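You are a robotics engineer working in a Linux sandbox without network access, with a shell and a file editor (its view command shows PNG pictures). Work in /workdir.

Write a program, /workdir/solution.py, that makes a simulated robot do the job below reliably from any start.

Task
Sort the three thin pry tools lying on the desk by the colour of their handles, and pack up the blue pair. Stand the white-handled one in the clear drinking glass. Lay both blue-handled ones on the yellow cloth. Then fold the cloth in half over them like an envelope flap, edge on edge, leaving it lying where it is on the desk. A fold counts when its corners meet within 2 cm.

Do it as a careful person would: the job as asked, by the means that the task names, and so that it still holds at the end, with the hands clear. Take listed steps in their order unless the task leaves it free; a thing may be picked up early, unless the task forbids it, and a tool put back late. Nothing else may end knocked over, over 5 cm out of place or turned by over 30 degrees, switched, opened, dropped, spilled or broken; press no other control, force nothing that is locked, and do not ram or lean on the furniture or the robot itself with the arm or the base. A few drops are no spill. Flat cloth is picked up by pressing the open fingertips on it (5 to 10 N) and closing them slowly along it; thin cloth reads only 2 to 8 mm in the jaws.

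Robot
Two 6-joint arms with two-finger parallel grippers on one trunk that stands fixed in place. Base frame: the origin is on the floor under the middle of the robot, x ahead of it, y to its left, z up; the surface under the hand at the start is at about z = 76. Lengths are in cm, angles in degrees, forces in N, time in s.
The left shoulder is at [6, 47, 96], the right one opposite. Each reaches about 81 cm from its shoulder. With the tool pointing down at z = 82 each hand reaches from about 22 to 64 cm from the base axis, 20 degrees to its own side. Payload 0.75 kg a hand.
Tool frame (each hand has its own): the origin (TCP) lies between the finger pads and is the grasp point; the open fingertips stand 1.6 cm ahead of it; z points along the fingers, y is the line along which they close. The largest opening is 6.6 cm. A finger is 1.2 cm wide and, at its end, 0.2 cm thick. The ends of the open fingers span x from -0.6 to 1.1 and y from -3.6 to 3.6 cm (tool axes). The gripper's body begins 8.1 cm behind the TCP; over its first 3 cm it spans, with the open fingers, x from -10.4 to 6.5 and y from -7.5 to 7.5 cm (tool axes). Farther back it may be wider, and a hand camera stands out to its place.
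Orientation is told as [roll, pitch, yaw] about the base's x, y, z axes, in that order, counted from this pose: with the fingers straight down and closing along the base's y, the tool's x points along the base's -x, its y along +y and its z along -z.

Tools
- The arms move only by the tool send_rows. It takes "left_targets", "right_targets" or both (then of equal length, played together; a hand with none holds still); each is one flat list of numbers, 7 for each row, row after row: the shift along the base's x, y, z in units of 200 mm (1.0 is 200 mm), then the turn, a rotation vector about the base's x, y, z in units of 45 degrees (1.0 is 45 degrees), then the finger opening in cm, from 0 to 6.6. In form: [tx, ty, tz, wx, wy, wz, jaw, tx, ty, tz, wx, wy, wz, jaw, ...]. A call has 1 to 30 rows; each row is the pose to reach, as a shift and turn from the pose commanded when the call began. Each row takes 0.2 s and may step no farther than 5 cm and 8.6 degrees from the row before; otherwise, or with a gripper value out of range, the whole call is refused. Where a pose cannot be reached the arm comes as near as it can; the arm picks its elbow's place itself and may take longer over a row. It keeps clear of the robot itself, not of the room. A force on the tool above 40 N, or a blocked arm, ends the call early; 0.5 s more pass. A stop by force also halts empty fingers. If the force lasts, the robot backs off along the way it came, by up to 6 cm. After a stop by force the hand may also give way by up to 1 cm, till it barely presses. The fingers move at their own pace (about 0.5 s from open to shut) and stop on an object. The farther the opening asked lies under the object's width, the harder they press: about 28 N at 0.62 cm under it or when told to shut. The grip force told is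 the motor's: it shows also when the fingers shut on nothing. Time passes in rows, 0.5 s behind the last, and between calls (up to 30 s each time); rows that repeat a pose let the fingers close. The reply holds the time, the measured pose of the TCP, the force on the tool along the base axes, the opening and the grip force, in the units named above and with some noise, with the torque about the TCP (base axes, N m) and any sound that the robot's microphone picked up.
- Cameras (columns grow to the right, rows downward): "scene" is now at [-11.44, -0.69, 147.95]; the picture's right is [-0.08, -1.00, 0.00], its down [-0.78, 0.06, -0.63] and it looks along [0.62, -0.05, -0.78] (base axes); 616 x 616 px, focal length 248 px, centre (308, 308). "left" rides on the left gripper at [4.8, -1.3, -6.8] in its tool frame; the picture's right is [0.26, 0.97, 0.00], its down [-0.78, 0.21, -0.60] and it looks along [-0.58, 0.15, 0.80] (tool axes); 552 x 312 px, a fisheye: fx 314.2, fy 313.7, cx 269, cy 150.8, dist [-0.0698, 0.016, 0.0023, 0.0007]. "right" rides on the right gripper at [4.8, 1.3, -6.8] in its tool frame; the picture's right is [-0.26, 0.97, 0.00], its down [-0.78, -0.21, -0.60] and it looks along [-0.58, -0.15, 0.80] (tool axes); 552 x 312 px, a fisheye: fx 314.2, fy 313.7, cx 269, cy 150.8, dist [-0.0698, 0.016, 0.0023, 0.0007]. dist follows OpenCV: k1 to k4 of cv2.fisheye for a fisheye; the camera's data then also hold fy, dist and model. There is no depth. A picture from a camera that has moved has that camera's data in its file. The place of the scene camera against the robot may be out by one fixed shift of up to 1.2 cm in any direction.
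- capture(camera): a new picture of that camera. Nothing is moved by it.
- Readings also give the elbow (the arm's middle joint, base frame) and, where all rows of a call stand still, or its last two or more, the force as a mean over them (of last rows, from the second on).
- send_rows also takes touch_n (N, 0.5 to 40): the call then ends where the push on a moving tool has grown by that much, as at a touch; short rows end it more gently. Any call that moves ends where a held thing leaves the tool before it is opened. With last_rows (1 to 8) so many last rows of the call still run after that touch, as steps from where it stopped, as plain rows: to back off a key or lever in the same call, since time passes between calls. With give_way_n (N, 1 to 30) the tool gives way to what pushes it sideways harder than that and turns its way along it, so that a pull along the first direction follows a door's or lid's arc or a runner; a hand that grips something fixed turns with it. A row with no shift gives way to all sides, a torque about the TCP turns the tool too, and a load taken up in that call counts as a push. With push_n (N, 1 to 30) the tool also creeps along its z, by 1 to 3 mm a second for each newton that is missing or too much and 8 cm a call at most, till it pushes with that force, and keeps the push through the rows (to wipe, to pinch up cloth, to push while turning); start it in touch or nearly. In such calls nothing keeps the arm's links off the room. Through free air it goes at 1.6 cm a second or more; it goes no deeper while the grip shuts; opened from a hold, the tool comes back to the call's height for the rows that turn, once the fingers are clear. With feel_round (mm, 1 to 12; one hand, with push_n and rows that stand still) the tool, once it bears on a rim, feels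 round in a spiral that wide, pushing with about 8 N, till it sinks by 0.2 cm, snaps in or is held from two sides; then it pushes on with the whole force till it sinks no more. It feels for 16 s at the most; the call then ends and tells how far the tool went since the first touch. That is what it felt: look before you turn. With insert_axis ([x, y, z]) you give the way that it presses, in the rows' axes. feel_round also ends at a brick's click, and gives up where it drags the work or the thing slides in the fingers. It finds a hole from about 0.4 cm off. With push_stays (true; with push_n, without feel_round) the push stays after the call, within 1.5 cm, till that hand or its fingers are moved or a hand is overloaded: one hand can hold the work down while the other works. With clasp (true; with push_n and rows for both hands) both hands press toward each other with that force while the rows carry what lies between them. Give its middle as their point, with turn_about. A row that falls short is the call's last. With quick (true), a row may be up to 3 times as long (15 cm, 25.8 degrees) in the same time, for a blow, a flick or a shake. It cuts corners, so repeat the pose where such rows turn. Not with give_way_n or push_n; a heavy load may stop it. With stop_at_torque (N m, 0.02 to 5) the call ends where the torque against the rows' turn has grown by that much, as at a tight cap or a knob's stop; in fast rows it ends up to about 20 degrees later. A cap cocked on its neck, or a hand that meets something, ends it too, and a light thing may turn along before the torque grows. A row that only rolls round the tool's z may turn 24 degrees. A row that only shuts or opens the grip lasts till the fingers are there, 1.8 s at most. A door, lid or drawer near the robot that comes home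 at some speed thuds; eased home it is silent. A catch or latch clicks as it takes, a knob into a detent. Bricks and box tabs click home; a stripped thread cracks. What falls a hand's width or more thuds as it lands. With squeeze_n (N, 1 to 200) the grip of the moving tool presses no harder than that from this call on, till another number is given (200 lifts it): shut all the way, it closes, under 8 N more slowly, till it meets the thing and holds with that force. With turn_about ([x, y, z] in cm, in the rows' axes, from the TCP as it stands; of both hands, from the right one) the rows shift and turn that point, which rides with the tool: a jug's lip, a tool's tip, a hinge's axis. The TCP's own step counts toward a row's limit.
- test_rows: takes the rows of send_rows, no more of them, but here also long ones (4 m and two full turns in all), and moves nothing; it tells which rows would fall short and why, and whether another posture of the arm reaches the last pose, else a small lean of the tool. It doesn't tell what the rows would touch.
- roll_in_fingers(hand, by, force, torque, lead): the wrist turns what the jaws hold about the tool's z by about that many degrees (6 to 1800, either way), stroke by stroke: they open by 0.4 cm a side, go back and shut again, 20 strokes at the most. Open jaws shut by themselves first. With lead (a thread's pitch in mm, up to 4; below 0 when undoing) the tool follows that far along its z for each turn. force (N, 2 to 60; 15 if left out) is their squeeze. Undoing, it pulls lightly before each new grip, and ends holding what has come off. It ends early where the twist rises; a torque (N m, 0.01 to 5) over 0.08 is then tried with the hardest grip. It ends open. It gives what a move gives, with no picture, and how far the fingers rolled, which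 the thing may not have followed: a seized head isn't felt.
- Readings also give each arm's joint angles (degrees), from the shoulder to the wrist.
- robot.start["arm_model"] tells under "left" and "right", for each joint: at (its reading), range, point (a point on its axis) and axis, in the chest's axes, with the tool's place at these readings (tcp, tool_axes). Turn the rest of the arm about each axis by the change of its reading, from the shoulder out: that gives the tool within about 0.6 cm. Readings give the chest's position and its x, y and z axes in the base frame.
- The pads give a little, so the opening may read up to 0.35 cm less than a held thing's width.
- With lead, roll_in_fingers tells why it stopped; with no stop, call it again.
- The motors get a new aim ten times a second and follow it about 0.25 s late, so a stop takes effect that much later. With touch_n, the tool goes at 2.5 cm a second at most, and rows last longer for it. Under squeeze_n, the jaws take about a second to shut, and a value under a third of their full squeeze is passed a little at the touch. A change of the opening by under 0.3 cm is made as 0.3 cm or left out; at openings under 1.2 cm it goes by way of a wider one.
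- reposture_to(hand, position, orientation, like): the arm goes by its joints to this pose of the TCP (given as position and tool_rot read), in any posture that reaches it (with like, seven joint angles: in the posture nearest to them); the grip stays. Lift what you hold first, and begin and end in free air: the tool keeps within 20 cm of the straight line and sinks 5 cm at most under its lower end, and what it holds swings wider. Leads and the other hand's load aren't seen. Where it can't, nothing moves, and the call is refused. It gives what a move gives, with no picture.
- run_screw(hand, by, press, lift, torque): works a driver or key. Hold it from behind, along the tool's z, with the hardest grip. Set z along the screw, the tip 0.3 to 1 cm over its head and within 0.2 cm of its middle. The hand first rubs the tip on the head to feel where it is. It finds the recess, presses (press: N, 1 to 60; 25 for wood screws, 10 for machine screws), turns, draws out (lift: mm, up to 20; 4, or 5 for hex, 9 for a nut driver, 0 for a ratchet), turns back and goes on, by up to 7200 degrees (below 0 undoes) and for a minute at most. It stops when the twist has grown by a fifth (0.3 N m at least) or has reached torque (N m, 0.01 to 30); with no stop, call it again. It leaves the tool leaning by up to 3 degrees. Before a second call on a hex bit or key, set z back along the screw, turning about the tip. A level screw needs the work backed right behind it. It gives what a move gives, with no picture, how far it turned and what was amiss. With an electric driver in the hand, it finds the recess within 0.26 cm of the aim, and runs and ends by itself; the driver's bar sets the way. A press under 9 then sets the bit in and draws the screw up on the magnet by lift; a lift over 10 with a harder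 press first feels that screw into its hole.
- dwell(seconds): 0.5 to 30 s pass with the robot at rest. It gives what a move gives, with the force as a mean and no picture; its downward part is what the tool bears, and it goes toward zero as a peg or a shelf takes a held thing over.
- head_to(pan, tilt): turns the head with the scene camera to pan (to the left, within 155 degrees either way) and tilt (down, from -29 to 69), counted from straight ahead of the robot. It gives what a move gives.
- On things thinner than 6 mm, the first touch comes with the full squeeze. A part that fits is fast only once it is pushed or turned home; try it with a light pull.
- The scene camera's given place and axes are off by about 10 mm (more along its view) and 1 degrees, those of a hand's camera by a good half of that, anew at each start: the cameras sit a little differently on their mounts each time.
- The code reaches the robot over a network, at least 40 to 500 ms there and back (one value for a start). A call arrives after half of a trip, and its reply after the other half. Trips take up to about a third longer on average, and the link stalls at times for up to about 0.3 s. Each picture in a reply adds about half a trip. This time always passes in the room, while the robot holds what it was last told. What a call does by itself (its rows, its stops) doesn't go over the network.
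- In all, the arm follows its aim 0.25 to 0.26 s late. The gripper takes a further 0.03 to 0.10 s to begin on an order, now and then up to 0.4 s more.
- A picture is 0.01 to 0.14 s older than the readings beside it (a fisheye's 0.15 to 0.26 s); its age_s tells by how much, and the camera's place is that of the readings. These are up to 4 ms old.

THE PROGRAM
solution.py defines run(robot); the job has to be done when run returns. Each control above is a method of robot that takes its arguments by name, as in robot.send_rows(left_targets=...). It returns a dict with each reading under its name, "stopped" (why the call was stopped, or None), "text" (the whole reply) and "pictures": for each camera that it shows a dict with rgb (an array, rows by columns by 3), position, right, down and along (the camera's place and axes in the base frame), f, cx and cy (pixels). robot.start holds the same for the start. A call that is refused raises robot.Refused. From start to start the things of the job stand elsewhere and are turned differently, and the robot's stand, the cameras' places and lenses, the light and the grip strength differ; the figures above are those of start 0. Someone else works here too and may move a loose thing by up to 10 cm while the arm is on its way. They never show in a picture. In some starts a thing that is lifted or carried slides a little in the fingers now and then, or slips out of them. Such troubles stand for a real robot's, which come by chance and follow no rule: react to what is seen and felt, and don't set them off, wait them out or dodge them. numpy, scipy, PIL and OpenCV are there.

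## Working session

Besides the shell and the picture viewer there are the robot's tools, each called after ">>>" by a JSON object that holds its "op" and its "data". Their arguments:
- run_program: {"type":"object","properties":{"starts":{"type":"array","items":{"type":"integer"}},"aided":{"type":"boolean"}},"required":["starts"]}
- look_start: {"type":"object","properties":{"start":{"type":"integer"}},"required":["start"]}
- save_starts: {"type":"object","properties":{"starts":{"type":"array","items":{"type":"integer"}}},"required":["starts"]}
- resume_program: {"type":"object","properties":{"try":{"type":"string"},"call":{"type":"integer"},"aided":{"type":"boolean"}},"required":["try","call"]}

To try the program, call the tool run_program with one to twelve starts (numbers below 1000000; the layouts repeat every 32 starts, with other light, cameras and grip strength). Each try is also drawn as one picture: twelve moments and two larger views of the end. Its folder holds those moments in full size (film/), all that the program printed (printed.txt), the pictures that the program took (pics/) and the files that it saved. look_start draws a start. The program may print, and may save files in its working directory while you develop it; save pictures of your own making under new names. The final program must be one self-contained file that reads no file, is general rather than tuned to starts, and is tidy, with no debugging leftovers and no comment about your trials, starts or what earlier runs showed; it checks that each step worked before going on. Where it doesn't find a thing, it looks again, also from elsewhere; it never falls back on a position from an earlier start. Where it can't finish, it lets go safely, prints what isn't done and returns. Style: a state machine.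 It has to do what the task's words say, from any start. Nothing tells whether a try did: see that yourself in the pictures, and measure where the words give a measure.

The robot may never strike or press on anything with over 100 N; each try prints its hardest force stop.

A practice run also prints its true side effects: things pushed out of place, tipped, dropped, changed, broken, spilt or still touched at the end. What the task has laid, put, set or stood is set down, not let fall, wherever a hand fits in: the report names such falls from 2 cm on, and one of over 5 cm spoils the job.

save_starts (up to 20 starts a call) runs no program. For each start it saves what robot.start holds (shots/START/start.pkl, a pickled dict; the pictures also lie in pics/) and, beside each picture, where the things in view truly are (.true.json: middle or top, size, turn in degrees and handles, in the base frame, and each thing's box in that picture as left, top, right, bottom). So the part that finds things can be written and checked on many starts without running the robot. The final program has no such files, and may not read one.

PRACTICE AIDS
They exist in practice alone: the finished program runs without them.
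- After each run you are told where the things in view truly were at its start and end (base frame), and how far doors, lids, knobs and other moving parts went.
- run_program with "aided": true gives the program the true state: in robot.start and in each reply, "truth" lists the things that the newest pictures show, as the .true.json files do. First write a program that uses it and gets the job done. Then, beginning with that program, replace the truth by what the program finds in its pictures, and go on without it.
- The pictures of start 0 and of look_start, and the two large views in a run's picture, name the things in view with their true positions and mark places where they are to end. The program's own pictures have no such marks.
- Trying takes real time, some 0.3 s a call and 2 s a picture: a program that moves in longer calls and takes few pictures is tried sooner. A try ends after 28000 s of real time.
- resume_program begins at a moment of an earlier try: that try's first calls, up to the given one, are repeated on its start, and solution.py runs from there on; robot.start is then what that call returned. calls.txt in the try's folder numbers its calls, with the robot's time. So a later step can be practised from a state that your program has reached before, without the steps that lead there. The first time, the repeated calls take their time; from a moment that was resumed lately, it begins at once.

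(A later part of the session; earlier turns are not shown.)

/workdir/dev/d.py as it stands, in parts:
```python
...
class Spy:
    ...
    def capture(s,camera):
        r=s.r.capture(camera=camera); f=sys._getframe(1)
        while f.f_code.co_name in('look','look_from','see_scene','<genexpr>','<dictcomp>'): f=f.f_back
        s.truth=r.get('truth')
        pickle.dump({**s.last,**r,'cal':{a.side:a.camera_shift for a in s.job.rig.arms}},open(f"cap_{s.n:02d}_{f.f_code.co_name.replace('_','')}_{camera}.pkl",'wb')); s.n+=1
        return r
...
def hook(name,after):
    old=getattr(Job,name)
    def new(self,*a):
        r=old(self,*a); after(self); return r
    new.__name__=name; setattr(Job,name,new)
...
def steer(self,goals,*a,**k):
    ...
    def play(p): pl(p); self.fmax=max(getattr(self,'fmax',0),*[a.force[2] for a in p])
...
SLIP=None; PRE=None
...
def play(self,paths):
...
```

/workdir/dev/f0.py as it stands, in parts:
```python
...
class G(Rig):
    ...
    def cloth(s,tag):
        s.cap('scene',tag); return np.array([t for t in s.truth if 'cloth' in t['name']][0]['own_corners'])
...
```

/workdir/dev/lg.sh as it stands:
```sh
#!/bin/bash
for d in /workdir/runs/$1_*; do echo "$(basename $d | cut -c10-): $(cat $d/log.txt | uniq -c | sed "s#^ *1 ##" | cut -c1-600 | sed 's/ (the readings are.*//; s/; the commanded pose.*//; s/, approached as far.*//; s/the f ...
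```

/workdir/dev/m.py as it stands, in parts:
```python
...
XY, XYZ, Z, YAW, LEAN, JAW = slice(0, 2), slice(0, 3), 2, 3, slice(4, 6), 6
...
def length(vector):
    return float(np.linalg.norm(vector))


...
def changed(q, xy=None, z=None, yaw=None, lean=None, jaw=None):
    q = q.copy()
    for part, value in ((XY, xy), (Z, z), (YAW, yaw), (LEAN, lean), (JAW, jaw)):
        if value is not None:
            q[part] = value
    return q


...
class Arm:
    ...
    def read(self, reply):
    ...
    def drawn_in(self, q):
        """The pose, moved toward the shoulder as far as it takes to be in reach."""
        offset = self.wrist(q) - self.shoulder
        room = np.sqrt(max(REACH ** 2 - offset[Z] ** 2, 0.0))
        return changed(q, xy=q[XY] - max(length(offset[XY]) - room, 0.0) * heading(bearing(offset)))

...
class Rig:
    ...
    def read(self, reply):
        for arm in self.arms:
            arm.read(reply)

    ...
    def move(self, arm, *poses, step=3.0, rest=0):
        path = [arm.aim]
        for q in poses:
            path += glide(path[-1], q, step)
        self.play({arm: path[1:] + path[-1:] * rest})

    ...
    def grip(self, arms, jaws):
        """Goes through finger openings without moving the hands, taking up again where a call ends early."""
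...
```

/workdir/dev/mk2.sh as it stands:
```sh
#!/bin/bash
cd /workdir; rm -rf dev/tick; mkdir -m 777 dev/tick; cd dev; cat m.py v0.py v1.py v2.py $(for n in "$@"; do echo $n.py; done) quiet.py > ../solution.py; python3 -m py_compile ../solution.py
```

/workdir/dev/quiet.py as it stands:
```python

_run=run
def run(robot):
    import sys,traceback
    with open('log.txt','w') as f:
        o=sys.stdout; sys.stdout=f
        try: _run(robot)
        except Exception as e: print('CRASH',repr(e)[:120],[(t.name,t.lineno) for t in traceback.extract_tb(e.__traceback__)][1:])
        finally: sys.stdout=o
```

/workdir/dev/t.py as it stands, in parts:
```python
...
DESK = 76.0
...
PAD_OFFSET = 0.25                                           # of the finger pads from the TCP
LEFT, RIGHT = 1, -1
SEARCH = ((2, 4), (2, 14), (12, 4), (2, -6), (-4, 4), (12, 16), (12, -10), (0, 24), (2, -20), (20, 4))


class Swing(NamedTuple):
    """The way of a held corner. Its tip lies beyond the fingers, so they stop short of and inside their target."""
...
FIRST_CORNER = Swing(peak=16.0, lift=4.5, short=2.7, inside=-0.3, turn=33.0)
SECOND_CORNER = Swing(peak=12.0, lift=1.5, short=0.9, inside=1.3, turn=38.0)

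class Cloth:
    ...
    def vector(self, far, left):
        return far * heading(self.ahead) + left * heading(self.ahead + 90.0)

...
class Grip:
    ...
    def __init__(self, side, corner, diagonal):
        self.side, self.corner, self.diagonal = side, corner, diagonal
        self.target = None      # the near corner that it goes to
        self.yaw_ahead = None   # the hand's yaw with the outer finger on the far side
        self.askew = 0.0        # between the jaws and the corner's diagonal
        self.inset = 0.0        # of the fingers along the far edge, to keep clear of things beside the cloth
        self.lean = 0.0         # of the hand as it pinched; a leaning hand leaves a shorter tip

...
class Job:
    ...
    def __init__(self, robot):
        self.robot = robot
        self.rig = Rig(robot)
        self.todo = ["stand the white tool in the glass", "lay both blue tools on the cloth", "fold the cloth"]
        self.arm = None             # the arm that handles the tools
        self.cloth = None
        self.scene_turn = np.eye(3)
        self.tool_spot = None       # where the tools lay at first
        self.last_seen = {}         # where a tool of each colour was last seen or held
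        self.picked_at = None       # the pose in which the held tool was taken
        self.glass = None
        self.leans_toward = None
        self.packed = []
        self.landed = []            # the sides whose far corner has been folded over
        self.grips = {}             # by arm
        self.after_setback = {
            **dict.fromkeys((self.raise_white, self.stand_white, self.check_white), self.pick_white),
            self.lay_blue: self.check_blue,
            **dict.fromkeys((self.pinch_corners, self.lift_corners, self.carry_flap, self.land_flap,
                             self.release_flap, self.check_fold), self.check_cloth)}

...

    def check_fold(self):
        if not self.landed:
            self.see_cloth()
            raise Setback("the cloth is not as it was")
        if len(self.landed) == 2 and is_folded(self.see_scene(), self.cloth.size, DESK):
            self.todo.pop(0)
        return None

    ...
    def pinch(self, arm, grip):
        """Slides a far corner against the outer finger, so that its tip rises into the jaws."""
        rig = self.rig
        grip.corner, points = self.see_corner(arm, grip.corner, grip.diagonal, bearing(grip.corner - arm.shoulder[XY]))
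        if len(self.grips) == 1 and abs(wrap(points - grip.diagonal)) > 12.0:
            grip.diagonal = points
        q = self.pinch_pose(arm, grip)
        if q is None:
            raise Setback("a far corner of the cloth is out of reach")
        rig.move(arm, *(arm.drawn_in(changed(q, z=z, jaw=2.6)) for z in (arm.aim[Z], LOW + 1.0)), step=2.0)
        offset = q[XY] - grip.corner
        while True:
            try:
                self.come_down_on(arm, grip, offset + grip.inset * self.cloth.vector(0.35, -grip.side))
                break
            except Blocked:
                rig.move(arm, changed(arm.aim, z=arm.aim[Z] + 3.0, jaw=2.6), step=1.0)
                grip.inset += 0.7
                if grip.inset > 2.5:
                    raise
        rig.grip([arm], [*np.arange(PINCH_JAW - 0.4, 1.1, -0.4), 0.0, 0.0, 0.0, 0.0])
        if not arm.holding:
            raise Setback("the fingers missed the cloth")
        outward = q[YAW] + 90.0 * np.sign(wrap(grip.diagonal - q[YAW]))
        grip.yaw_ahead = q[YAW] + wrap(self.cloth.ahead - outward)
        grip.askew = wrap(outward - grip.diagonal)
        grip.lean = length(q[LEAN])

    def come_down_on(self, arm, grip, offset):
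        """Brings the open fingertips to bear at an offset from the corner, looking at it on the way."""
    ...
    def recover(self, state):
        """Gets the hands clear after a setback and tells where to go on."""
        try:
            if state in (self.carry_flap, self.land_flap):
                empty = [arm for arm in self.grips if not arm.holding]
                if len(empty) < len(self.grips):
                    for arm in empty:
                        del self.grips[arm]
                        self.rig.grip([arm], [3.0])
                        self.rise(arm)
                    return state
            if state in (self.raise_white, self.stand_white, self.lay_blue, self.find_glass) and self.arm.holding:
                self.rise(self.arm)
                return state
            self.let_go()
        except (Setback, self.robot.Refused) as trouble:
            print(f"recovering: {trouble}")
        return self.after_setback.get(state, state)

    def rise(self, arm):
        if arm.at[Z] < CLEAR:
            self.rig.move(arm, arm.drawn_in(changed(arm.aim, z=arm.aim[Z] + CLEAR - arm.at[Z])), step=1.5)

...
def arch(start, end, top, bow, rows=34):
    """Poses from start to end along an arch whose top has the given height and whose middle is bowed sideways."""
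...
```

```bash
cd /workdir
python3 - <<'E'
p='/workdir/dev/t.py'; s=open(p).read()
s=s.replace("SECOND_CORNER = Swing(peak=12.0, lift=1.5, short=0.9, inside=1.3, turn=38.0)","SECOND_CORNER = Swing(peak=9.0, lift=0.0, short=1.4, inside=2.0, turn=38.0, bow=5.0, veer=33.0)")
open(p,'w').write(s)
open('/workdir/dev/t_064.py.bak','w').write(s)
s=s.replace('''        self.target = None      # the near corner that it goes to
''','''        self.target = None      # the near corner that it goes to
        self.taken_at = None    # the hand's pose as it pinched
''')
s=s.replace('''        grip.lean = length(q[LEAN])
''','''        grip.lean = length(q[LEAN])
        grip.taken_at = changed(q, jaw=0.0)
''')
s=s.replace('''    def check_fold(self):
''','''    def spread_again(self):
        """Carries the one corner that is still held back to where it lay."""
        (arm, grip), = self.grips.items()
        rig = self.rig
        end = arm.drawn_in(changed(grip.taken_at, z=DESK + BACK_Z))
        rig.play({arm: arch(arm.at, end, max(arm.at[Z], DESK + BACK_TOP), -BACK_BOW * self.cloth.vector(-0.5, grip.side))})
        rig.steer({arm: np.r_[grip.taken_at[XY], DESK + 1.5]}, 0.7, 0.4)
        rig.grip([arm], [0.6, 1.2, 1.8, 2.4, 3.0, 3.0])
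        rig.move(arm, arm.drawn_in(changed(arm.aim, z=arm.aim[Z] + 8.0)), step=1.0)
        return self.check_cloth

    def check_fold(self):
''')
s=s.replace('''                        self.rise(arm)
                    return state
''','''                        self.rise(arm)
                    return self.spread_again if empty and state == self.carry_flap else state
''')
s=s.replace("self.release_flap, self.check_fold), self.check_cloth)}","self.release_flap, self.spread_again, self.check_fold), self.check_cloth)}")
s=s.replace("LEFT, RIGHT = 1, -1\n","LEFT, RIGHT = 1, -1\nBACK_Z, BACK_TOP, BACK_BOW = 5.0, 14.0, 0.0\n")
open(p,'w').write(s)
E
cat > dev/p.py <<'E'
PAR=[dict(SLIP=('carry_flap',r,s),BACK_TOP=t,BACK_BOW=b) for r,s,t,b in ((17,'right',14.,0.),(17,'left',14.,0.),(9,'right',10.,0.),(25,'right',14.,0.),(17,'right',20.,6.),(25,'left',20.,6.))]
def spread(j):
    j.robot.capture(camera='scene'); c=[np.array(t['own_corners']) for t in j.robot.truth if 'cloth' in t['name']][0]; print('SPREAD',*(c-j.c0),end=' ')
hook('spread_again',spread)
E
bash dev/mk2.sh t d p; echo ok
```

```text
ok
```

>>> {"op": "run_program", "data": {"starts": [427,459,491,523,555,946,900,901,902,903,904,905], "aided": true}}

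```text
start 427: the program ran to its end; ended at 425 s after 376 calls; force stops 0; side effects: none; picture: runs/065_start427/film.png
truly, at the start (base frame, cm): pry tool middle [59.6, -32.7, 76.4], turned -135.0 degrees; beaker top [64.8, -51.4, 77.2], turned 140.0 degrees; pry tool middle [56.0, -36.2, 76.4], turned -135.0 degrees; microfibre cloth middle [44.5, -61.9, 76.3], its own corners [[44.8, -38.3, 76.3], [21.8, -61.0, 76.4], [44.1, -84.4, 76.5], [67.0, -61.7, 76.7]], 100% lying open; pry tool middle [52.5, -39.8, 76.4], turned -135.0 degrees; right desk area top [44.5, -61.8, 76.0], turned -135.0 degrees; rinsing glass middle [64.8, -51.4, 80.6], turned 140.0 degrees
truly, at the end (base frame, cm): pry tool middle [66.0, -51.2, 82.6], turned 147.0 degrees; beaker top [64.8, -51.4, 77.2], turned 140.0 degrees; pry tool middle [37.0, -57.9, 76.8], turned -57.0 degrees; microfibre cloth middle [38.1, -55.7, 76.7], its own corners [[45.9, -39.1, 76.3], [22.1, -60.6, 76.3], [20.6, -60.5, 77.1], [44.3, -38.7, 76.7]], 54% lying open; right desk area top [44.5, -61.8, 76.0], turned -135.0 degrees
truly, parts that move: start button slides from 0 (shut) to 3 (open) mm: -0 at the start, -0 to -0 on the way, -0 at the end; select button slides from 0 (shut) to 3 (open) mm: -0 at the start, -0 to -0 on the way, -0 at the end; b button slides from 0 (shut) to 3 (open) mm: -0 at the start, -0 to -0 on the way, -0 at the end; joystick turns from 0 (shut) to -12 (open) degrees: -0 at the start, -0 to -0 on the way, -0 at the end; a button slides from 0 (shut) to 3 (open) mm: -0 at the start, -0 to -0 on the way, -0 at the end; arcade control panel turns from 0 (shut) to 75 (open) degrees: -0 at the start, -0 to -0 on the way, -0 at the end; y button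 slides from 0 (shut) to 3 (open) mm: -0 at the start, -0 to -0 on the way, -0 at the end; x button slides from 0 (shut) to 3 (open) mm: -0 at the start, -0 to -0 on the way, -0 at the end

start 459: the program ran to its end; ended at 480 s after 340 calls; force stops 0; side effects: none; picture: runs/065_start459/film.png
truly, at the start (base frame, cm): pry tool middle [59.6, -32.7, 76.4], turned -135.0 degrees; beaker top [64.8, -51.4, 77.2], turned 140.0 degrees; pry tool middle [56.0, -36.2, 76.4], turned -135.0 degrees; microfibre cloth middle [44.5, -61.9, 76.3], its own corners [[44.8, -38.3, 76.3], [21.8, -61.0, 76.4], [44.1, -84.4, 76.5], [67.0, -61.7, 76.7]], 100% lying open; pry tool middle [52.5, -39.8, 76.4], turned -135.0 degrees; right desk area top [44.5, -61.8, 76.0], turned -135.0 degrees; rinsing glass middle [64.8, -51.4, 80.6], turned 140.0 degrees
truly, at the end (base frame, cm): pry tool middle [65.9, -50.9, 82.6], turned 130.0 degrees; beaker top [64.8, -51.4, 77.2], turned 140.0 degrees; microfibre cloth middle [37.9, -56.2, 76.8], its own corners [[46.2, -39.2, 76.3], [22.0, -60.3, 76.3], [20.6, -62.0, 76.5], [43.8, -40.3, 78.1]], 54% lying open; right desk area top [44.5, -61.8, 76.0], turned -135.0 degrees
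truly, parts that move: task lamp switch slides from 0 (shut) to 7 (open) mm: 0 at the start, 0 to 0 on the way, 0 at the end; start button slides from 0 (shut) to 3 (open) mm: -0 at the start, -0 to -0 on the way, -0 at the end; select button slides from 0 (shut) to 3 (open) mm: -0 at the start, -0 to -0 on the way, -0 at the end; b button slides from 0 (shut) to 3 (open) mm: -0 at the start, -0 to -0 on the way, -0 at the end; joystick turns from 0 (shut) to -12 (open) degrees: -0 at the start, -0 to -0 on the way, -0 at the end; arcade control panel turns from 0 (shut) to 75 (open) degrees: -0 at the start, -0 to -0 on the way, -0 at the end; y button slides from 0 (shut) to 3 (open) mm: -0 at the start, -0 to -0 on the way, -0 at the end; x button slides from 0 (shut) to 3 (open) mm: -0 at the start, -0 to -0 on the way, -0 at the end

start 491: the program ran to its end; ended at 464 s after 337 calls; force stops 0; side effects: none; picture: runs/065_start491/film.png
truly, at the start (base frame, cm): pry tool middle [59.6, -32.7, 76.4], turned -135.0 degrees; beaker top [64.8, -51.4, 77.2], turned 140.0 degrees; pry tool middle [56.0, -36.2, 76.4], turned -135.0 degrees; microfibre cloth middle [44.5, -61.9, 76.3], its own corners [[44.8, -38.3, 76.3], [21.8, -61.0, 76.4], [44.1, -84.4, 76.5], [67.0, -61.7, 76.7]], 100% lying open; pry tool middle [52.5, -39.8, 76.4], turned -135.0 degrees; right desk area top [44.5, -61.8, 76.0], turned -135.0 degrees; rinsing glass middle [64.8, -51.4, 80.6], turned 140.0 degrees
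truly, at the end (base frame, cm): pry tool middle [65.9, -51.2, 82.6], turned 123.0 degrees; beaker top [64.8, -51.4, 77.2], turned 140.0 degrees; microfibre cloth middle [38.2, -56.0, 76.7], its own corners [[46.1, -39.2, 76.3], [22.1, -60.2, 76.3], [20.9, -61.1, 76.9], [44.5, -39.6, 77.6]], 54% lying open; right desk area top [44.5, -61.8, 76.0], turned -135.0 degrees
truly, parts that move: task lamp switch slides from 0 (shut) to 7 (open) mm: 0 at the start, 0 to 0 on the way, 0 at the end; start button slides from 0 (shut) to 3 (open) mm: -0 at the start, -0 to -0 on the way, -0 at the end; joystick turns from 0 (shut) to -12 (open) degrees: -0 at the start, -0 to -0 on the way, -0 at the end; arcade control panel turns from 0 (shut) to 75 (open) degrees: -0 at the start, -0 to -0 on the way, -0 at the end; select button slides from 0 (shut) to 3 (open) mm: -0 at the start, -0 to -0 on the way, -0 at the end; b button slides from 0 (shut) to 3 (open) mm: -0 at the start, -0 to -0 on the way, -0 at the end; a button slides from 0 (shut) to 3 (open) mm: -0 at the start, -0 to -0 on the way, -0 at the end; r button slides from 0 (shut) to 3 (open) mm: -0 at the start, -0 to -0 on the way, -0 at the end

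start 523: the program ran to its end; ended at 436 s after 345 calls; force stops 0; side effects: none; picture: runs/065_start523/film.png
truly, at the start (base frame, cm): pry tool middle [59.6, -32.7, 76.4], turned -135.0 degrees; beaker top [64.8, -51.4, 77.2], turned 140.0 degrees; pry tool middle [56.0, -36.2, 76.4], turned -135.0 degrees; microfibre cloth middle [44.5, -61.9, 76.3], its own corners [[44.8, -38.3, 76.3], [21.8, -61.0, 76.4], [44.1, -84.4, 76.5], [67.0, -61.7, 76.7]], 100% lying open; pry tool middle [52.5, -39.8, 76.4], turned -135.0 degrees; right desk area top [44.5, -61.8, 76.0], turned -135.0 degrees; rinsing glass middle [64.8, -51.4, 80.6], turned 140.0 degrees; task lamp switch middle [41.3, -85.4, 78.8], slid to 0.0 (shut 0.0, open 0.7)
truly, at the end (base frame, cm): pry tool middle [66.0, -51.3, 82.6], turned 175.0 degrees; beaker top [64.8, -51.4, 77.2], turned 140.0 degrees; microfibre cloth middle [38.0, -55.5, 76.7], its own corners [[45.7, -38.9, 76.3], [21.8, -60.3, 76.3], [20.6, -59.9, 77.1], [44.6, -38.7, 77.1]], 54% lying open; right desk area top [44.5, -61.8, 76.0], turned -135.0 degrees
truly, parts that move: task lamp switch slides from 0 (shut) to 7 (open) mm: 0 at the start, 0 to 0 on the way, 0 at the end; start button slides from 0 (shut) to 3 (open) mm: -0 at the start, -0 to -0 on the way, -0 at the end; select button slides from 0 (shut) to 3 (open) mm: -0 at the start, -0 to -0 on the way, -0 at the end; b button slides from 0 (shut) to 3 (open) mm: -0 at the start, -0 to -0 on the way, -0 at the end; joystick turns from 0 (shut) to -12 (open) degrees: -0 at the start, -0 to -0 on the way, -0 at the end; a button slides from 0 (shut) to 3 (open) mm: -0 at the start, -0 to -0 on the way, -0 at the end; arcade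 control panel turns from 0 (shut) to 75 (open) degrees: -0 at the start, -0 to -0 on the way, -0 at the end; r button slides from 0 (shut) to 3 (open) mm: -0 at the start, -0 to -0 on the way, -0 at the end

start 555: the program ran to its end; ended at 430 s after 337 calls; force stops 0; side effects: none; picture: runs/065_start555/film.png
truly, at the start (base frame, cm): pry tool middle [59.6, -32.7, 76.4], turned -135.0 degrees; beaker top [64.8, -51.4, 77.2], turned 140.0 degrees; pry tool middle [56.0, -36.2, 76.4], turned -135.0 degrees; microfibre cloth middle [44.5, -61.9, 76.3], its own corners [[44.8, -38.3, 76.3], [21.8, -61.0, 76.4], [44.1, -84.4, 76.5], [67.0, -61.7, 76.7]], 100% lying open; pry tool middle [52.5, -39.8, 76.4], turned -135.0 degrees; right desk area top [44.5, -61.8, 76.0], turned -135.0 degrees
truly, at the end (base frame, cm): pry tool middle [66.0, -52.1, 82.6], turned 173.0 degrees; beaker top [64.8, -51.4, 77.2], turned 140.0 degrees; microfibre cloth middle [38.2, -55.9, 76.8], its own corners [[46.1, -39.3, 76.3], [22.1, -60.6, 76.3], [21.0, -60.3, 76.9], [45.7, -39.8, 76.9]], 53% lying open; right desk area top [44.5, -61.8, 76.0], turned -135.0 degrees
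truly, parts that move: start button slides from 0 (shut) to 3 (open) mm: -0 at the start, -0 to -0 on the way, -0 at the end; joystick turns from 0 (shut) to -12 (open) degrees: -0 at the start, -0 to -0 on the way, -0 at the end; arcade control panel turns from 0 (shut) to 75 (open) degrees: -0 at the start, -0 to -0 on the way, -0 at the end; y button slides from 0 (shut) to 3 (open) mm: -0 at the start, -0 to -0 on the way, -0 at the end; select button slides from 0 (shut) to 3 (open) mm: -0 at the start, -0 to -0 on the way, -0 at the end; b button slides from 0 (shut) to 3 (open) mm: -0 at the start, -0 to -0 on the way, -0 at the end; a button slides from 0 (shut) to 3 (open) mm: -0 at the start, -0 to -0 on the way, -0 at the end; r button slides from 0 (shut) to 3 (open) mm: -0 at the start, -0 to -0 on the way, -0 at the end

start 946: the program ran to its end; ended at 351 s after 333 calls; force stops 0; side effects: none; picture: runs/065_start946/film.png
truly, at the start (base frame, cm): pry tool middle [59.6, -32.7, 76.4], turned -135.0 degrees; beaker top [64.9, -49.8, 77.2], turned 30.0 degrees; pry tool middle [56.0, -36.2, 76.4], turned -135.0 degrees; microfibre cloth middle [44.5, -61.9, 76.3], its own corners [[44.8, -38.3, 76.3], [21.8, -61.0, 76.4], [44.1, -84.4, 76.5], [67.0, -61.7, 76.7]], 100% lying open; pry tool middle [52.5, -39.8, 76.4], turned -135.0 degrees; right desk area top [44.5, -61.8, 76.0], turned -135.0 degrees
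truly, at the end (base frame, cm): pry tool middle [65.5, -48.8, 82.6], turned 139.0 degrees; beaker top [64.9, -49.8, 77.2], turned 30.0 degrees; microfibre cloth middle [38.2, -56.5, 76.8], its own corners [[46.8, -40.0, 76.3], [21.8, -60.0, 76.3], [21.1, -59.8, 76.8], [47.3, -41.4, 77.6]], 51% lying open; right desk area top [44.5, -61.8, 76.0], turned -135.0 degrees; rinsing glass middle [64.9, -49.8, 80.6], turned 30.0 degrees
truly, parts that move: joystick turns from 0 (shut) to -12 (open) degrees: -0 at the start, -0 to -0 on the way, -0 at the end; arcade control panel turns from 0 (shut) to 75 (open) degrees: -0 at the start, -0 to -0 on the way, -0 at the end; r button slides from 0 (shut) to 3 (open) mm: -0 at the start, -0 to -0 on the way, -0 at the end; start button slides from 0 (shut) to 3 (open) mm: -0 at the start, -0 to -0 on the way, -0 at the end; select button slides from 0 (shut) to 3 (open) mm: -0 at the start, -0 to -0 on the way, -0 at the end; b button slides from 0 (shut) to 3 (open) mm: -0 at the start, -0 to -0 on the way, -0 at the end; a button slides from 0 (shut) to 3 (open) mm: -0 at the start, -0 to -0 on the way, -0 at the end; y button slides from 0 (shut) to 3 (open) mm: -0 at the start, -0 to -0 on the way, -0 at the end

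start 900: the program ran to its end; ended at 520 s after 486 calls; force stops 0; side effects: none; picture: runs/065_start900/film.png
truly, at the start (base frame, cm): pry tool middle [30.3, 24.0, 76.4], turned -90.0 degrees; beaker top [47.6, 23.1, 77.2], turned -37.0 degrees; pry tool middle [30.3, 19.0, 76.4], turned -90.0 degrees; microfibre cloth middle [40.3, -7.3, 76.3], its own corners [[23.8, 9.7, 76.3], [23.5, -22.7, 76.4], [55.8, -23.5, 76.5], [56.0, 8.7, 76.7]], 100% lying open; pry tool middle [30.3, 14.0, 76.4], turned -90.0 degrees; right desk area top [40.2, -7.2, 76.0], turned -90.0 degrees; rinsing glass middle [47.6, 23.1, 80.6], turned -37.0 degrees; task lamp switch middle [54.6, -26.2, 78.8], slid to 0.0 (shut 0.0, open 0.7); start button middle [64.6, 7.4, 81.1], slid to -0.0 (shut 0.0, open 0.3); select button middle [67.5, 2.4, 81.1], slid to -0.0 (shut 0.0, open 0.3); joystick middle [66.9, 14.8, 89.3], turned to -0.0 degrees (shut 0.0, open -12.0); coin button middle [67.9, 27.0, 87.5], slid to -0.0 (shut 0.0, open 0.3); b button middle [72.7, 3.9, 85.8], slid to -0.0 (shut 0.0, open 0.3); arcade control panel middle [72.1, 8.9, 85.3], turned to -0.0 degrees (shut 0.0, open 75.0); a button middle [74.9, 0.8, 86.0], slid to -0.0 (shut 0.0, open 0.3); r button middle [76.2, -2.8, 85.6], slid to -0.0 (shut 0.0, open 0.3)
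truly, at the end (base frame, cm): pry tool middle [46.8, 24.1, 82.6], turned -53.0 degrees; microfibre cloth middle [31.0, -6.8, 77.0], its own corners [[25.8, 9.4, 76.3], [23.1, -22.3, 76.5], [33.9, -18.4, 76.8], [27.1, 11.4, 76.6]], 42% lying open; right desk area top [40.2, -7.2, 76.0], turned -90.0 degrees; rinsing glass middle [47.6, 23.1, 80.6], turned -37.0 degrees; joystick middle [66.9, 14.8, 89.3], turned to -0.0 degrees (shut 0.0, open -12.0); circuit board middle [65.9, 39.8, 76.9], turned -38.0 degrees
truly, parts that move: task lamp switch slides from 0 (shut) to 7 (open) mm: 0 at the start, 0 to 0 on the way, 0 at the end; start button slides from 0 (shut) to 3 (open) mm: -0 at the start, -0 to -0 on the way, -0 at the end; select button slides from 0 (shut) to 3 (open) mm: -0 at the start, -0 to -0 on the way, -0 at the end; joystick turns from 0 (shut) to -12 (open) degrees: -0 at the start, -0 to -0 on the way, -0 at the end; coin button slides from 0 (shut) to 3 (open) mm: -0 at the start, -0 to -0 on the way, -0 at the end; b button slides from 0 (shut) to 3 (open) mm: -0 at the start, -0 to -0 on the way, -0 at the end; arcade control panel turns from 0 (shut) to 75 (open) degrees: -0 at the start, -0 to -0 on the way, -0 at the end; a button slides from 0 (shut) to 3 (open) mm: -0 at the start, -0 to -0 on the way, -0 at the end

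start 901: the program ran to its end; ended at 790 s after 618 calls; force stops 2, the hardest at 40 N; side effects: none; picture: runs/065_start901/film.png
truly, at the start (base frame, cm): pry tool middle [30.3, 24.0, 76.4], turned -90.0 degrees; beaker top [45.7, 27.8, 77.2], turned -88.0 degrees; pry tool middle [30.3, 19.0, 76.4], turned -90.0 degrees; microfibre cloth middle [40.3, -7.3, 76.3], its own corners [[23.8, 9.7, 76.3], [23.5, -22.7, 76.4], [55.8, -23.5, 76.5], [56.0, 8.8, 76.7]], 100% lying open; pry tool middle [30.3, 14.0, 76.4], turned -90.0 degrees; right desk area top [40.2, -7.2, 76.0], turned -90.0 degrees; rinsing glass middle [45.7, 27.8, 80.6], turned -88.0 degrees; start button middle [64.6, 7.4, 81.1], slid to -0.0 (shut 0.0, open 0.3); coin button middle [67.9, 27.0, 87.5], slid to -0.0 (shut 0.0, open 0.3); select button middle [67.5, 2.5, 81.1], slid to -0.0 (shut 0.0, open 0.3); nippers handle middle [60.3, 46.7, 76.7], turned to -0.0 degrees (shut 0.0, open 14.0); joystick middle [66.9, 14.8, 89.3], turned to -0.0 degrees (shut 0.0, open -12.0); blue nippers middle [63.2, 45.8, 76.7], turned -129.0 degrees; circuit board middle [65.9, 39.8, 76.9], turned -38.0 degrees; b button middle [72.7, 3.9, 85.8], slid to -0.0 (shut 0.0, open 0.3); arcade control panel middle [72.1, 8.9, 85.3], turned to -0.0 degrees (shut 0.0, open 75.0)
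truly, at the end (base frame, cm): pry tool middle [45.9, 28.9, 82.6], turned 153.0 degrees; beaker top [45.7, 27.8, 77.2], turned -88.0 degrees; microfibre cloth middle [32.7, -2.6, 77.4], its own corners [[26.2, 8.3, 76.3], [25.8, -21.9, 77.6], [22.6, -2.0, 76.2], [43.8, 3.1, 78.2]], 37% lying open; right desk area top [40.2, -7.2, 76.0], turned -90.0 degrees; rinsing glass middle [45.7, 27.8, 80.6], turned -88.0 degrees; task lamp switch middle [54.6, -26.2, 78.8], slid to 0.0 (shut 0.0, open 0.7); monitor power button middle [73.3, -39.6, 100.6], slid to -0.0 (shut 0.0, open 0.2); joystick middle [66.9, 14.8, 89.3], turned to -0.0 degrees (shut 0.0, open -12.0); wall lamp button middle [63.0, -61.1, 98.2], slid to -0.0 (shut 0.0, open 0.3); nippers handle middle [60.3, 46.7, 76.7], turned to -0.0 degrees (shut 0.0, open 14.0); blue nippers middle [63.2, 45.8, 76.7], turned -129.0 degrees
truly, parts that move: start button slides from 0 (shut) to 3 (open) mm: -0 at the start, -0 to -0 on the way, -0 at the end; coin button slides from 0 (shut) to 3 (open) mm: -0 at the start, -0 to -0 on the way, -0 at the end; select button slides from 0 (shut) to 3 (open) mm: -0 at the start, -0 to -0 on the way, -0 at the end; nippers handle turns from 0 (shut) to 14 (open) degrees: -0 at the start, -0 to -0 on the way, -0 at the end; joystick turns from 0 (shut) to -12 (open) degrees: -0 at the start, -0 to -0 on the way, -0 at the end; b button slides from 0 (shut) to 3 (open) mm: -0 at the start, -0 to -0 on the way, -0 at the end; arcade control panel turns from 0 (shut) to 75 (open) degrees: -0 at the start, -0 to -0 on the way, -0 at the end; r button slides from 0 (shut) to 3 (open) mm: -0 at the start, -0 to -0 on the way, -0 at the end

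start 902: the program ran to its end; ended at 531 s after 455 calls; force stops 0; side effects: none; picture: runs/065_start902/film.png
truly, at the start (base frame, cm): pry tool middle [30.3, 24.0, 76.4], turned -90.0 degrees; beaker top [48.2, 25.9, 77.2], turned 95.0 degrees; pry tool middle [30.3, 19.0, 76.4], turned -90.0 degrees; microfibre cloth middle [40.3, -7.3, 76.3], its own corners [[23.8, 9.7, 76.3], [23.5, -22.7, 76.4], [55.8, -23.5, 76.5], [56.0, 8.8, 76.7]], 100% lying open; pry tool middle [30.3, 14.0, 76.4], turned -90.0 degrees; right desk area top [40.2, -7.2, 76.0], turned -90.0 degrees; rinsing glass middle [48.2, 25.9, 80.6], turned 95.0 degrees; joystick middle [66.9, 14.8, 89.3], turned to -0.0 degrees (shut 0.0, open -12.0); coin button middle [67.9, 27.0, 87.5], slid to -0.0 (shut 0.0, open 0.3); start button middle [64.6, 7.4, 81.1], slid to -0.0 (shut 0.0, open 0.3); select button middle [67.5, 2.5, 81.1], slid to -0.0 (shut 0.0, open 0.3); b button middle [72.7, 3.9, 85.8], slid to -0.0 (shut 0.0, open 0.3); arcade control panel middle [72.1, 8.9, 85.3], turned to -0.0 degrees (shut 0.0, open 75.0); nippers handle middle [60.3, 46.7, 76.7], turned to -0.0 degrees (shut 0.0, open 14.0); circuit board middle [65.9, 39.8, 76.9], turned -38.0 degrees; blue nippers middle [63.2, 45.8, 76.7], turned -129.0 degrees
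truly, at the end (base frame, cm): pry tool middle [48.5, 27.0, 82.6], turned 150.0 degrees; microfibre cloth middle [34.1, -5.4, 76.7], its own corners [[25.6, 10.7, 76.3], [27.1, -21.5, 76.4], [27.3, -21.4, 77.6], [25.3, 10.2, 77.0]], 51% lying open; right desk area top [40.2, -7.2, 76.0], turned -90.0 degrees; rinsing glass middle [48.2, 25.9, 80.6], turned 95.0 degrees; task lamp switch middle [54.6, -26.2, 78.8], slid to 0.0 (shut 0.0, open 0.7); monitor power button middle [73.3, -39.6, 100.6], slid to -0.0 (shut 0.0, open 0.2); joystick middle [66.9, 14.8, 89.3], turned to -0.0 degrees (shut 0.0, open -12.0); wall lamp button middle [63.0, -61.1, 98.2], slid to -0.0 (shut 0.0, open 0.3); nippers handle middle [60.3, 46.7, 76.7], turned to -0.0 degrees (shut 0.0, open 14.0); blue nippers middle [63.2, 45.8, 76.7], turned -129.0 degrees
truly, parts that move: joystick turns from 0 (shut) to -12 (open) degrees: -0 at the start, -0 to -0 on the way, -0 at the end; coin button slides from 0 (shut) to 3 (open) mm: -0 at the start, -0 to -0 on the way, -0 at the end; start button slides from 0 (shut) to 3 (open) mm: -0 at the start, -0 to -0 on the way, -0 at the end; select button slides from 0 (shut) to 3 (open) mm: -0 at the start, -0 to -0 on the way, -0 at the end; b button slides from 0 (shut) to 3 (open) mm: -0 at the start, -0 to -0 on the way, -0 at the end; arcade control panel turns from 0 (shut) to 75 (open) degrees: -0 at the start, -0 to -0 on the way, -0 at the end; nippers handle turns from 0 (shut) to 14 (open) degrees: -0 at the start, -0 to -0 on the way, -0 at the end; wall lamp button slides from 0 (shut) to 3 (open) mm: -0 at the start, -0 to -0 on the way, -0 at the end

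start 903: the program ran to its end; ended at 654 s after 514 calls; force stops 1, the hardest at 40 N; side effects: none; picture: runs/065_start903/film.png
truly, at the start (base frame, cm): pry tool middle [30.3, 24.0, 76.4], turned -90.0 degrees; beaker top [46.4, 25.4, 77.2], turned 50.0 degrees; pry tool middle [30.3, 19.0, 76.4], turned -90.0 degrees; microfibre cloth middle [40.3, -7.3, 76.3], its own corners [[23.8, 9.7, 76.3], [23.5, -22.7, 76.4], [55.8, -23.5, 76.5], [56.0, 8.7, 76.7]], 100% lying open; pry tool middle [30.3, 14.0, 76.4], turned -90.0 degrees; right desk area top [40.2, -7.2, 76.0], turned -90.0 degrees; rinsing glass middle [46.4, 25.4, 80.6], turned 50.0 degrees; coin button middle [67.9, 27.0, 87.5], slid to -0.0 (shut 0.0, open 0.3); joystick middle [66.9, 14.8, 89.3], turned to -0.0 degrees (shut 0.0, open -12.0); nippers handle middle [60.3, 46.7, 76.7], turned to -0.0 degrees (shut 0.0, open 14.0); blue nippers middle [63.2, 45.8, 76.7], turned -129.0 degrees; circuit board middle [65.9, 39.8, 76.9], turned -38.0 degrees; start button middle [64.6, 7.4, 81.1], slid to -0.0 (shut 0.0, open 0.3); screen link lead middle [78.6, 31.4, 98.8]; video plug middle [69.1, 42.5, 76.8], turned -38.0 degrees; board power plug middle [70.2, 40.9, 76.7], turned -38.0 degrees
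truly, at the end (base frame, cm): pry tool middle [46.9, 26.5, 82.6], turned 140.0 degrees; beaker top [46.4, 25.4, 77.2], turned 50.0 degrees; microfibre cloth middle [32.5, -6.0, 77.0], its own corners [[24.5, 9.1, 76.3], [29.1, -22.8, 76.4], [27.7, -22.8, 78.5], [33.0, 8.0, 77.3]], 39% lying open; right desk area top [40.2, -7.2, 76.0], turned -90.0 degrees; rinsing glass middle [46.4, 25.4, 80.6], turned 50.0 degrees; joystick middle [66.9, 14.8, 89.3], turned to -0.0 degrees (shut 0.0, open -12.0); monitor power button middle [73.3, -39.6, 100.6], slid to -0.0 (shut 0.0, open 0.2); nippers handle middle [60.3, 46.7, 76.7], turned to -0.0 degrees (shut 0.0, open 14.0); blue nippers middle [63.2, 45.8, 76.7], turned -129.0 degrees; circuit board middle [65.9, 39.8, 76.9], turned -38.0 degrees
truly, parts that move: coin button slides from 0 (shut) to 3 (open) mm: -0 at the start, -0 to -0 on the way, -0 at the end; joystick turns from 0 (shut) to -12 (open) degrees: -0 at the start, -0 to -0 on the way, -0 at the end; nippers handle turns from 0 (shut) to 14 (open) degrees: -0 at the start, -0 to -0 on the way, -0 at the end; start button slides from 0 (shut) to 3 (open) mm: -0 at the start, -0 to -0 on the way, -0 at the end; wall lamp button slides from 0 (shut) to 3 (open) mm: -0 at the start, -0 to -0 on the way, -0 at the end; select button slides from 0 (shut) to 3 (open) mm: -0 at the start, -0 to -0 on the way, -0 at the end; b button slides from 0 (shut) to 3 (open) mm: -0 at the start, -0 to -0 on the way, -0 at the end; a button slides from 0 (shut) to 3 (open) mm: -0 at the start, -0 to -0 on the way, -0 at the end

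start 904: the program ran to its end; ended at 438 s after 400 calls; force stops 0; side effects: none; picture: runs/065_start904/film.png
truly, at the start (base frame, cm): pry tool middle [30.3, 24.0, 76.4], turned -90.0 degrees; beaker top [45.3, 22.7, 77.2], turned -12.0 degrees; pry tool middle [30.3, 19.0, 76.4], turned -90.0 degrees; microfibre cloth middle [40.3, -7.3, 76.3], its own corners [[23.8, 9.7, 76.3], [23.5, -22.7, 76.4], [55.8, -23.5, 76.5], [56.0, 8.8, 76.7]], 100% lying open; pry tool middle [30.3, 14.0, 76.4], turned -90.0 degrees; right desk area top [40.2, -7.2, 76.0], turned -90.0 degrees; rinsing glass middle [45.3, 22.7, 80.6], turned -12.0 degrees; task lamp switch middle [54.6, -26.2, 78.8], slid to 0.0 (shut 0.0, open 0.7); select button middle [67.5, 2.5, 81.1], slid to -0.0 (shut 0.0, open 0.3); joystick middle [66.9, 14.8, 89.3], turned to -0.0 degrees (shut 0.0, open -12.0); coin button middle [67.9, 27.0, 87.5], slid to -0.0 (shut 0.0, open 0.3); b button middle [72.7, 3.9, 85.8], slid to -0.0 (shut 0.0, open 0.3); arcade control panel middle [72.1, 8.9, 85.3], turned to -0.0 degrees (shut 0.0, open 75.0); a button middle [74.9, 0.8, 86.0], slid to -0.0 (shut 0.0, open 0.3); r button middle [76.2, -2.8, 85.6], slid to -0.0 (shut 0.0, open 0.3); y button middle [75.7, 5.8, 87.4], slid to -0.0 (shut 0.0, open 0.3)
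truly, at the end (base frame, cm): pry tool middle [45.8, 23.7, 82.6], turned 147.0 degrees; beaker top [45.3, 22.7, 77.2], turned -12.0 degrees; microfibre cloth middle [29.5, -8.2, 76.9], its own corners [[27.3, 7.6, 76.3], [21.7, -24.2, 76.4], [31.8, -19.0, 76.8], [26.7, 11.3, 76.5]], 43% lying open; right desk area top [40.2, -7.2, 76.0], turned -90.0 degrees; rinsing glass middle [45.3, 22.7, 80.6], turned -12.0 degrees; task lamp switch middle [54.6, -26.2, 78.8], slid to 0.0 (shut 0.0, open 0.7); joystick middle [66.9, 14.8, 89.3], turned to -0.0 degrees (shut 0.0, open -12.0); nippers handle middle [60.3, 46.7, 76.7], turned to -0.0 degrees (shut 0.0, open 14.0); monitor power button middle [73.3, -39.6, 100.6], slid to -0.0 (shut 0.0, open 0.2); blue nippers middle [63.2, 45.8, 76.7], turned -129.0 degrees; circuit board middle [65.9, 39.8, 76.9], turned -38.0 degrees; wall lamp button middle [63.0, -61.1, 98.2], slid to -0.0 (shut 0.0, open 0.3)
truly, parts that move: task lamp switch slides from 0 (shut) to 7 (open) mm: 0 at the start, 0 to 0 on the way, 0 at the end; select button slides from 0 (shut) to 3 (open) mm: -0 at the start, -0 to -0 on the way, -0 at the end; joystick turns from 0 (shut) to -12 (open) degrees: -0 at the start, -0 to -0 on the way, -0 at the end; coin button slides from 0 (shut) to 3 (open) mm: -0 at the start, -0 to -0 on the way, -0 at the end; b button slides from 0 (shut) to 3 (open) mm: -0 at the start, -0 to -0 on the way, -0 at the end; arcade control panel turns from 0 (shut) to 75 (open) degrees: -0 at the start, -0 to -0 on the way, -0 at the end; a button slides from 0 (shut) to 3 (open) mm: -0 at the start, -0 to -0 on the way, -0 at the end; r button slides from 0 (shut) to 3 (open) mm: -0 at the start, -0 to -0 on the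 way, -0 at the end

start 905: the program ran to its end; ended at 456 s after 400 calls; force stops 0; side effects: none; picture: runs/065_start905/film.png
truly, at the start (base frame, cm): pry tool middle [30.3, 24.0, 76.4], turned -90.0 degrees; beaker top [48.1, 24.9, 77.2], turned -79.0 degrees; pry tool middle [30.3, 19.0, 76.4], turned -90.0 degrees; microfibre cloth middle [40.3, -7.3, 76.3], its own corners [[23.8, 9.7, 76.3], [23.5, -22.7, 76.4], [55.8, -23.5, 76.5], [56.0, 8.7, 76.7]], 100% lying open; pry tool middle [30.3, 14.0, 76.4], turned -90.0 degrees; right desk area top [40.2, -7.2, 76.0], turned -90.0 degrees; rinsing glass middle [48.1, 24.9, 80.6], turned -79.0 degrees; start button middle [64.6, 7.4, 81.1], slid to -0.0 (shut 0.0, open 0.3); select button middle [67.5, 2.4, 81.1], slid to -0.0 (shut 0.0, open 0.3); joystick middle [66.9, 14.8, 89.3], turned to -0.0 degrees (shut 0.0, open -12.0); coin button middle [67.9, 27.0, 87.5], slid to -0.0 (shut 0.0, open 0.3); b button middle [72.7, 3.9, 85.8], slid to -0.0 (shut 0.0, open 0.3); arcade control panel middle [72.1, 8.9, 85.3], turned to -0.0 degrees (shut 0.0, open 75.0); a button middle [74.9, 0.8, 86.0], slid to -0.0 (shut 0.0, open 0.3); r button middle [76.2, -2.8, 85.6], slid to -0.0 (shut 0.0, open 0.3); y button middle [75.7, 5.8, 87.4], slid to -0.0 (shut 0.0, open 0.3)
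truly, at the end (base frame, cm): pry tool middle [48.7, 25.9, 82.6], turned 179.0 degrees; beaker top [48.1, 24.9, 77.2], turned -79.0 degrees; pry tool middle [34.2, -4.3, 76.8], turned 177.0 degrees; microfibre cloth middle [39.0, -4.8, 76.6], its own corners [[24.9, 10.3, 76.3], [25.4, -22.1, 76.4], [31.5, -8.3, 77.2], [56.3, 9.9, 78.1]], 73% lying open; pry tool middle [31.3, -5.9, 76.8], turned 179.0 degrees; right desk area top [40.2, -7.2, 76.0], turned -90.0 degrees; rinsing glass middle [48.1, 24.9, 80.6], turned -79.0 degrees; coin button middle [68.1, 27.0, 87.5], slid to -0.0 (shut 0.0, open 0.3); joystick middle [67.0, 14.9, 89.3], turned to -0.0 degrees (shut 0.0, open -12.0); nippers handle middle [60.3, 46.7, 76.7], turned to -0.0 degrees (shut 0.0, open 14.0); blue nippers middle [63.2, 45.8, 76.7], turned -129.0 degrees; circuit board middle [65.9, 39.8, 76.9], turned -38.0 degrees
truly, parts that move: start button slides from 0 (shut) to 3 (open) mm: -0 at the start, -0 to -0 on the way, -0 at the end; select button slides from 0 (shut) to 3 (open) mm: -0 at the start, -0 to -0 on the way, -0 at the end; joystick turns from 0 (shut) to -12 (open) degrees: -0 at the start, -0.1 to -0 on the way, -0 at the end; coin button slides from 0 (shut) to 3 (open) mm: -0 at the start, -0 to -0 on the way, -0 at the end; b button slides from 0 (shut) to 3 (open) mm: -0 at the start, -0 to -0 on the way, -0 at the end; arcade control panel turns from 0 (shut) to 75 (open) degrees: -0 at the start, -0 to -0 on the way, -0 at the end; a button slides from 0 (shut) to 3 (open) mm: -0 at the start, -0 to -0 on the way, -0 at the end; r button slides from 0 (shut) to 3 (open) mm: -0 at the start, -0 to -0 on the way, -0 at the end
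```

```bash
cd /workdir; bash dev/lg.sh 065 | sed 's/ al [^g]* g0/ g0/; s/tip \[[^]]*\]//g; s/fmax.*//; s/drag \[[^]]*\] \[[^]]*\]//g' | cut -c1-700
```

```text
491: 0 g0.7/0/0.7 arch [1.3 -0.] held [26.5 -15.8 0.2] [3.2 -1.3 3.5]  LAID [26.5 -15.8 0.2] [3.5 -5.8 1.8] 30.9 7.0  g0.63/0/0.0 arch [1.8 0.1] [1.3 -4.4 -0.1] held [0.8 -2.6 2.9] [-0.1 -1.5 0.6]  LAID [-0.7 -1.5 1.3] [-0.1 -1.5 0.6] 2.1 1.6  Done. 
900: 0 SLIP=('carry_flap', 17, 'right') BACK_TOP=14.0 BACK_BOW=0.0 g0.22/0/0.0 g0.47/0/0.0 z 11 carry_flap: SIM SLIP SPREAD [0.7 0.6 0.] [1.9 1. 0.1] [-19.7 8.6 0.3] [-2.2 1.6 2.1] check_fold: the cloth is not as it was pinch_corners: the fingers missed the cloth g0.22/0/0.0 g0.36/0/0.0 arch [2.1 0.2] held [2.1 -0.8 2.3] [10.6 3.7 0.3]  [8.8 1.4] LAID [1.3 2. 0.3] [10.9 3.7 0.3] 2.4 11.5  Not done: fold the cloth 
523: 1 g0.79/0/0.7 arch [0.9 -0.1] held [24.7 -17.7 0.2] [2.8 -2.6 2.7]  LAID [24.7 -17.7 0.2] [0.9 -4.6 1.5] 30.4 4.9  g0.42/0/0.0 arch [1.3 -0.1] [0. -3.7 0.] held [0.9 -2.5 2.8] [-1.2 -0.5 0.8]  LAID [-0.9 -0.6 0.8] [-1.1 -0.6 0.8] 1.4 1.5  Done. 
903: 1 SLIP=('carry_flap', 17, 'left') BACK_TOP=14.0 BACK_BOW=0.0 g0.26/0/0.0 g0.53/0/0.0 z 10 carry_flap: SIM SLIP SPREAD [1.8 -0.6 0.] [1.4 -0.6 0.] [0.2 -1.1 1.5] [-18.2 -8. 0.1] g0.69/0/0.0 g0.63/0/0.0 lift_corners: stopped in row 1 (right hand): at 40 N g0.69/0/0.0 g0.56/0/0.7 arch [1.2 4.6] held [8.5 -0.9 0.9] [2.3 1.9 2.1]  [0.7 -1.] LAID [8.5 -0.8 1.] [-1.4 -0. 2.1] 8.6 2.5  Not done: fold the cloth 
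902: 2 SLIP=('carry_flap', 9, 'right') BACK_TOP=10.0 BACK_BOW=0.0 g0.27/0/0.0 g0.57/0/0.0 z 7 carry_flap: SIM SLIP SPREAD [2.3 1.2 0.] [2.2 1.3 0.] [2.2 2.8 0.4] [1.2 1.4 1.] g0.27/0/0.0 g0.24/0/0.0 arch [2.5 3.3] held [2.1 -0.4 3.9] [2.3 0.9 2.4]  [1.1 -2.1] LAID [-0.3 -0.5 0.7] [0.2 0.1 1.2] 0.9 1.2  Done. 
946: 2 g0.44/0/0.7 arch [2.5 -0.3] held [24.8 -15.8 0.2] [3.2 0. 3.]  LAID [24.8 -15.8 0.2] [1.5 -3.9 1.6] 29.4 4.5  g0.48/0/0.0 arch [2.5 -0.3] [0.7 -3.1 -0.1] held [1.4 -2.2 2.8] [-0.6 -0.5 0.5]  LAID [1.4 -0.5 1.3] [-0.6 -0.4 0.5] 2.0 0.9  Done. 
555: 3 g0.65/0/0.7 arch [1.4 0.4] held [25.4 -17. 0.2] [2.8 -1.9 3.1]  LAID [25.4 -17. 0.2] [1.7 -4.8 1.3] 30.6 5.3  g0.65/0/0.0 arch [1.8 0.4] [1.1 -4.1 -0.1] held [0.8 -2.5 2.8] [-0.8 -0.6 0.6]  LAID [0.1 -0.6 0.6] [-1. -0.6 0.6] 0.9 1.3  Done. 
905: 3 SLIP=('carry_flap', 25, 'right') BACK_TOP=14.0 BACK_BOW=0.0 g0.37/0/0.0 g0.44/0/0.0 z 12 carry_flap: SIM SLIP SPREAD [1.1 0.6 0.] [1.9 0.6 0.] [-24.3 15.2 0.7] [0.3 1.2 1.4] check_fold: the cloth is not to be seen check_fold: the cloth is not as it was 6 pinch_corners: a corner of the cloth is not to be seen Not done: fold the cloth 
459: 4 g0.74/0/0.7 arch [1.3 -0.] held [25.8 -15.7 0.2] [3.4 -2.6 3.]  LAID [25.8 -15.7 0.2] [2.1 -4.3 1.6] 30.2 5.0  g0.62/0/0.0 arch [1.6 -0.] [1.1 -3.5 0.] held [0.5 -3.4 2.9] [0.4 -2.2 0.3]  LAID [-0.8 -2.5 1.8] [0.3 -2.2 0.2] 3.2 2.2  Done. 
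904: 4 SLIP=('carry_flap', 17, 'right') BACK_TOP=20.0 BACK_BOW=6.0 g0.36/0/0.0 g0.66/0/0.0 z 11 carry_flap: SIM SLIP spread_again: left hand out of reach g0.5/0/0.0 g0.68/0/0.0 arch [3.6 -1.3] held [1.6 0.7 3.] [9.4 6.2 0.4]  [8. 2.5] LAID [-1. 3.6 0.2] [9.5 6.2 0.4] 3.8 11.4  Not done: fold the cloth 
427: 5 g0.76/0/0.7 arch [1.2 0.4] held [25. -17.8 0.2] [3. -2.8 2.8]  LAID [25. -17.8 0.2] [1.4 -4.9 1.5] 30.7 5.4  g0.61/0/0.0 arch [1.3 0.4] [0.4 -4.1 0.2] held [0.8 -2.6 2.6] [-1.1 -1.1 0.8]  LAID [-1.4 -0.8 0.4] [-1.1 -1. 0.8] 1.7 1.7  Done. 
901: 5 SLIP=('carry_flap', 25, 'left') BACK_TOP=20.0 BACK_BOW=6.0 g0.39/0/0.0 g0.57/0/0.0 z 11 carry_flap: SIM SLIP SPREAD [1.4 -1.4 0.] [3.8 -1.3 0.] [1.6 0. 2.4] [-12.5 -4.1 0.7] check_fold: the cloth is not to be seen g0.18/0/0.0 arch [2. 2.3] held [17.7 -3.2 2.3] [-3.9 19.9 1.2]  LAID [17.6 -3.1 2.4] [-4. 19.6 -1.3] 18.0 20.1  pinch_corners: the fingers missed the cloth 5 pinch_corners: the fingers missed the cloth Not done: fold the cloth 
```

```bash
cd /workdir
cp dev/t_064.py.bak dev/t.py; sed -i 's/SECOND_CORNER = Swing(peak=9.0, lift=0.0, short=1.4, inside=2.0/SECOND_CORNER = Swing(peak=9.0, lift=0.0, short=1.5, inside=1.5/' dev/t.py; grep -n "= Swing" dev/t.py
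cat > dev/p.py <<'E'
PAR1=[dict(short1=3.4)]
E
bash dev/mk2.sh t d p; echo ok
```

```text
27:BOTH_CORNERS = Swing(peak=13.0, lift=1.5, short=2.05, inside=1.55, turn=33.0)
28:FIRST_CORNER = Swing(peak=16.0, lift=4.5, short=2.7, inside=-0.3, turn=33.0)
29:SECOND_CORNER = Swing(peak=9.0, lift=0.0, short=1.5, inside=1.5, turn=38.0, bow=5.0, veer=33.0)
ok
```

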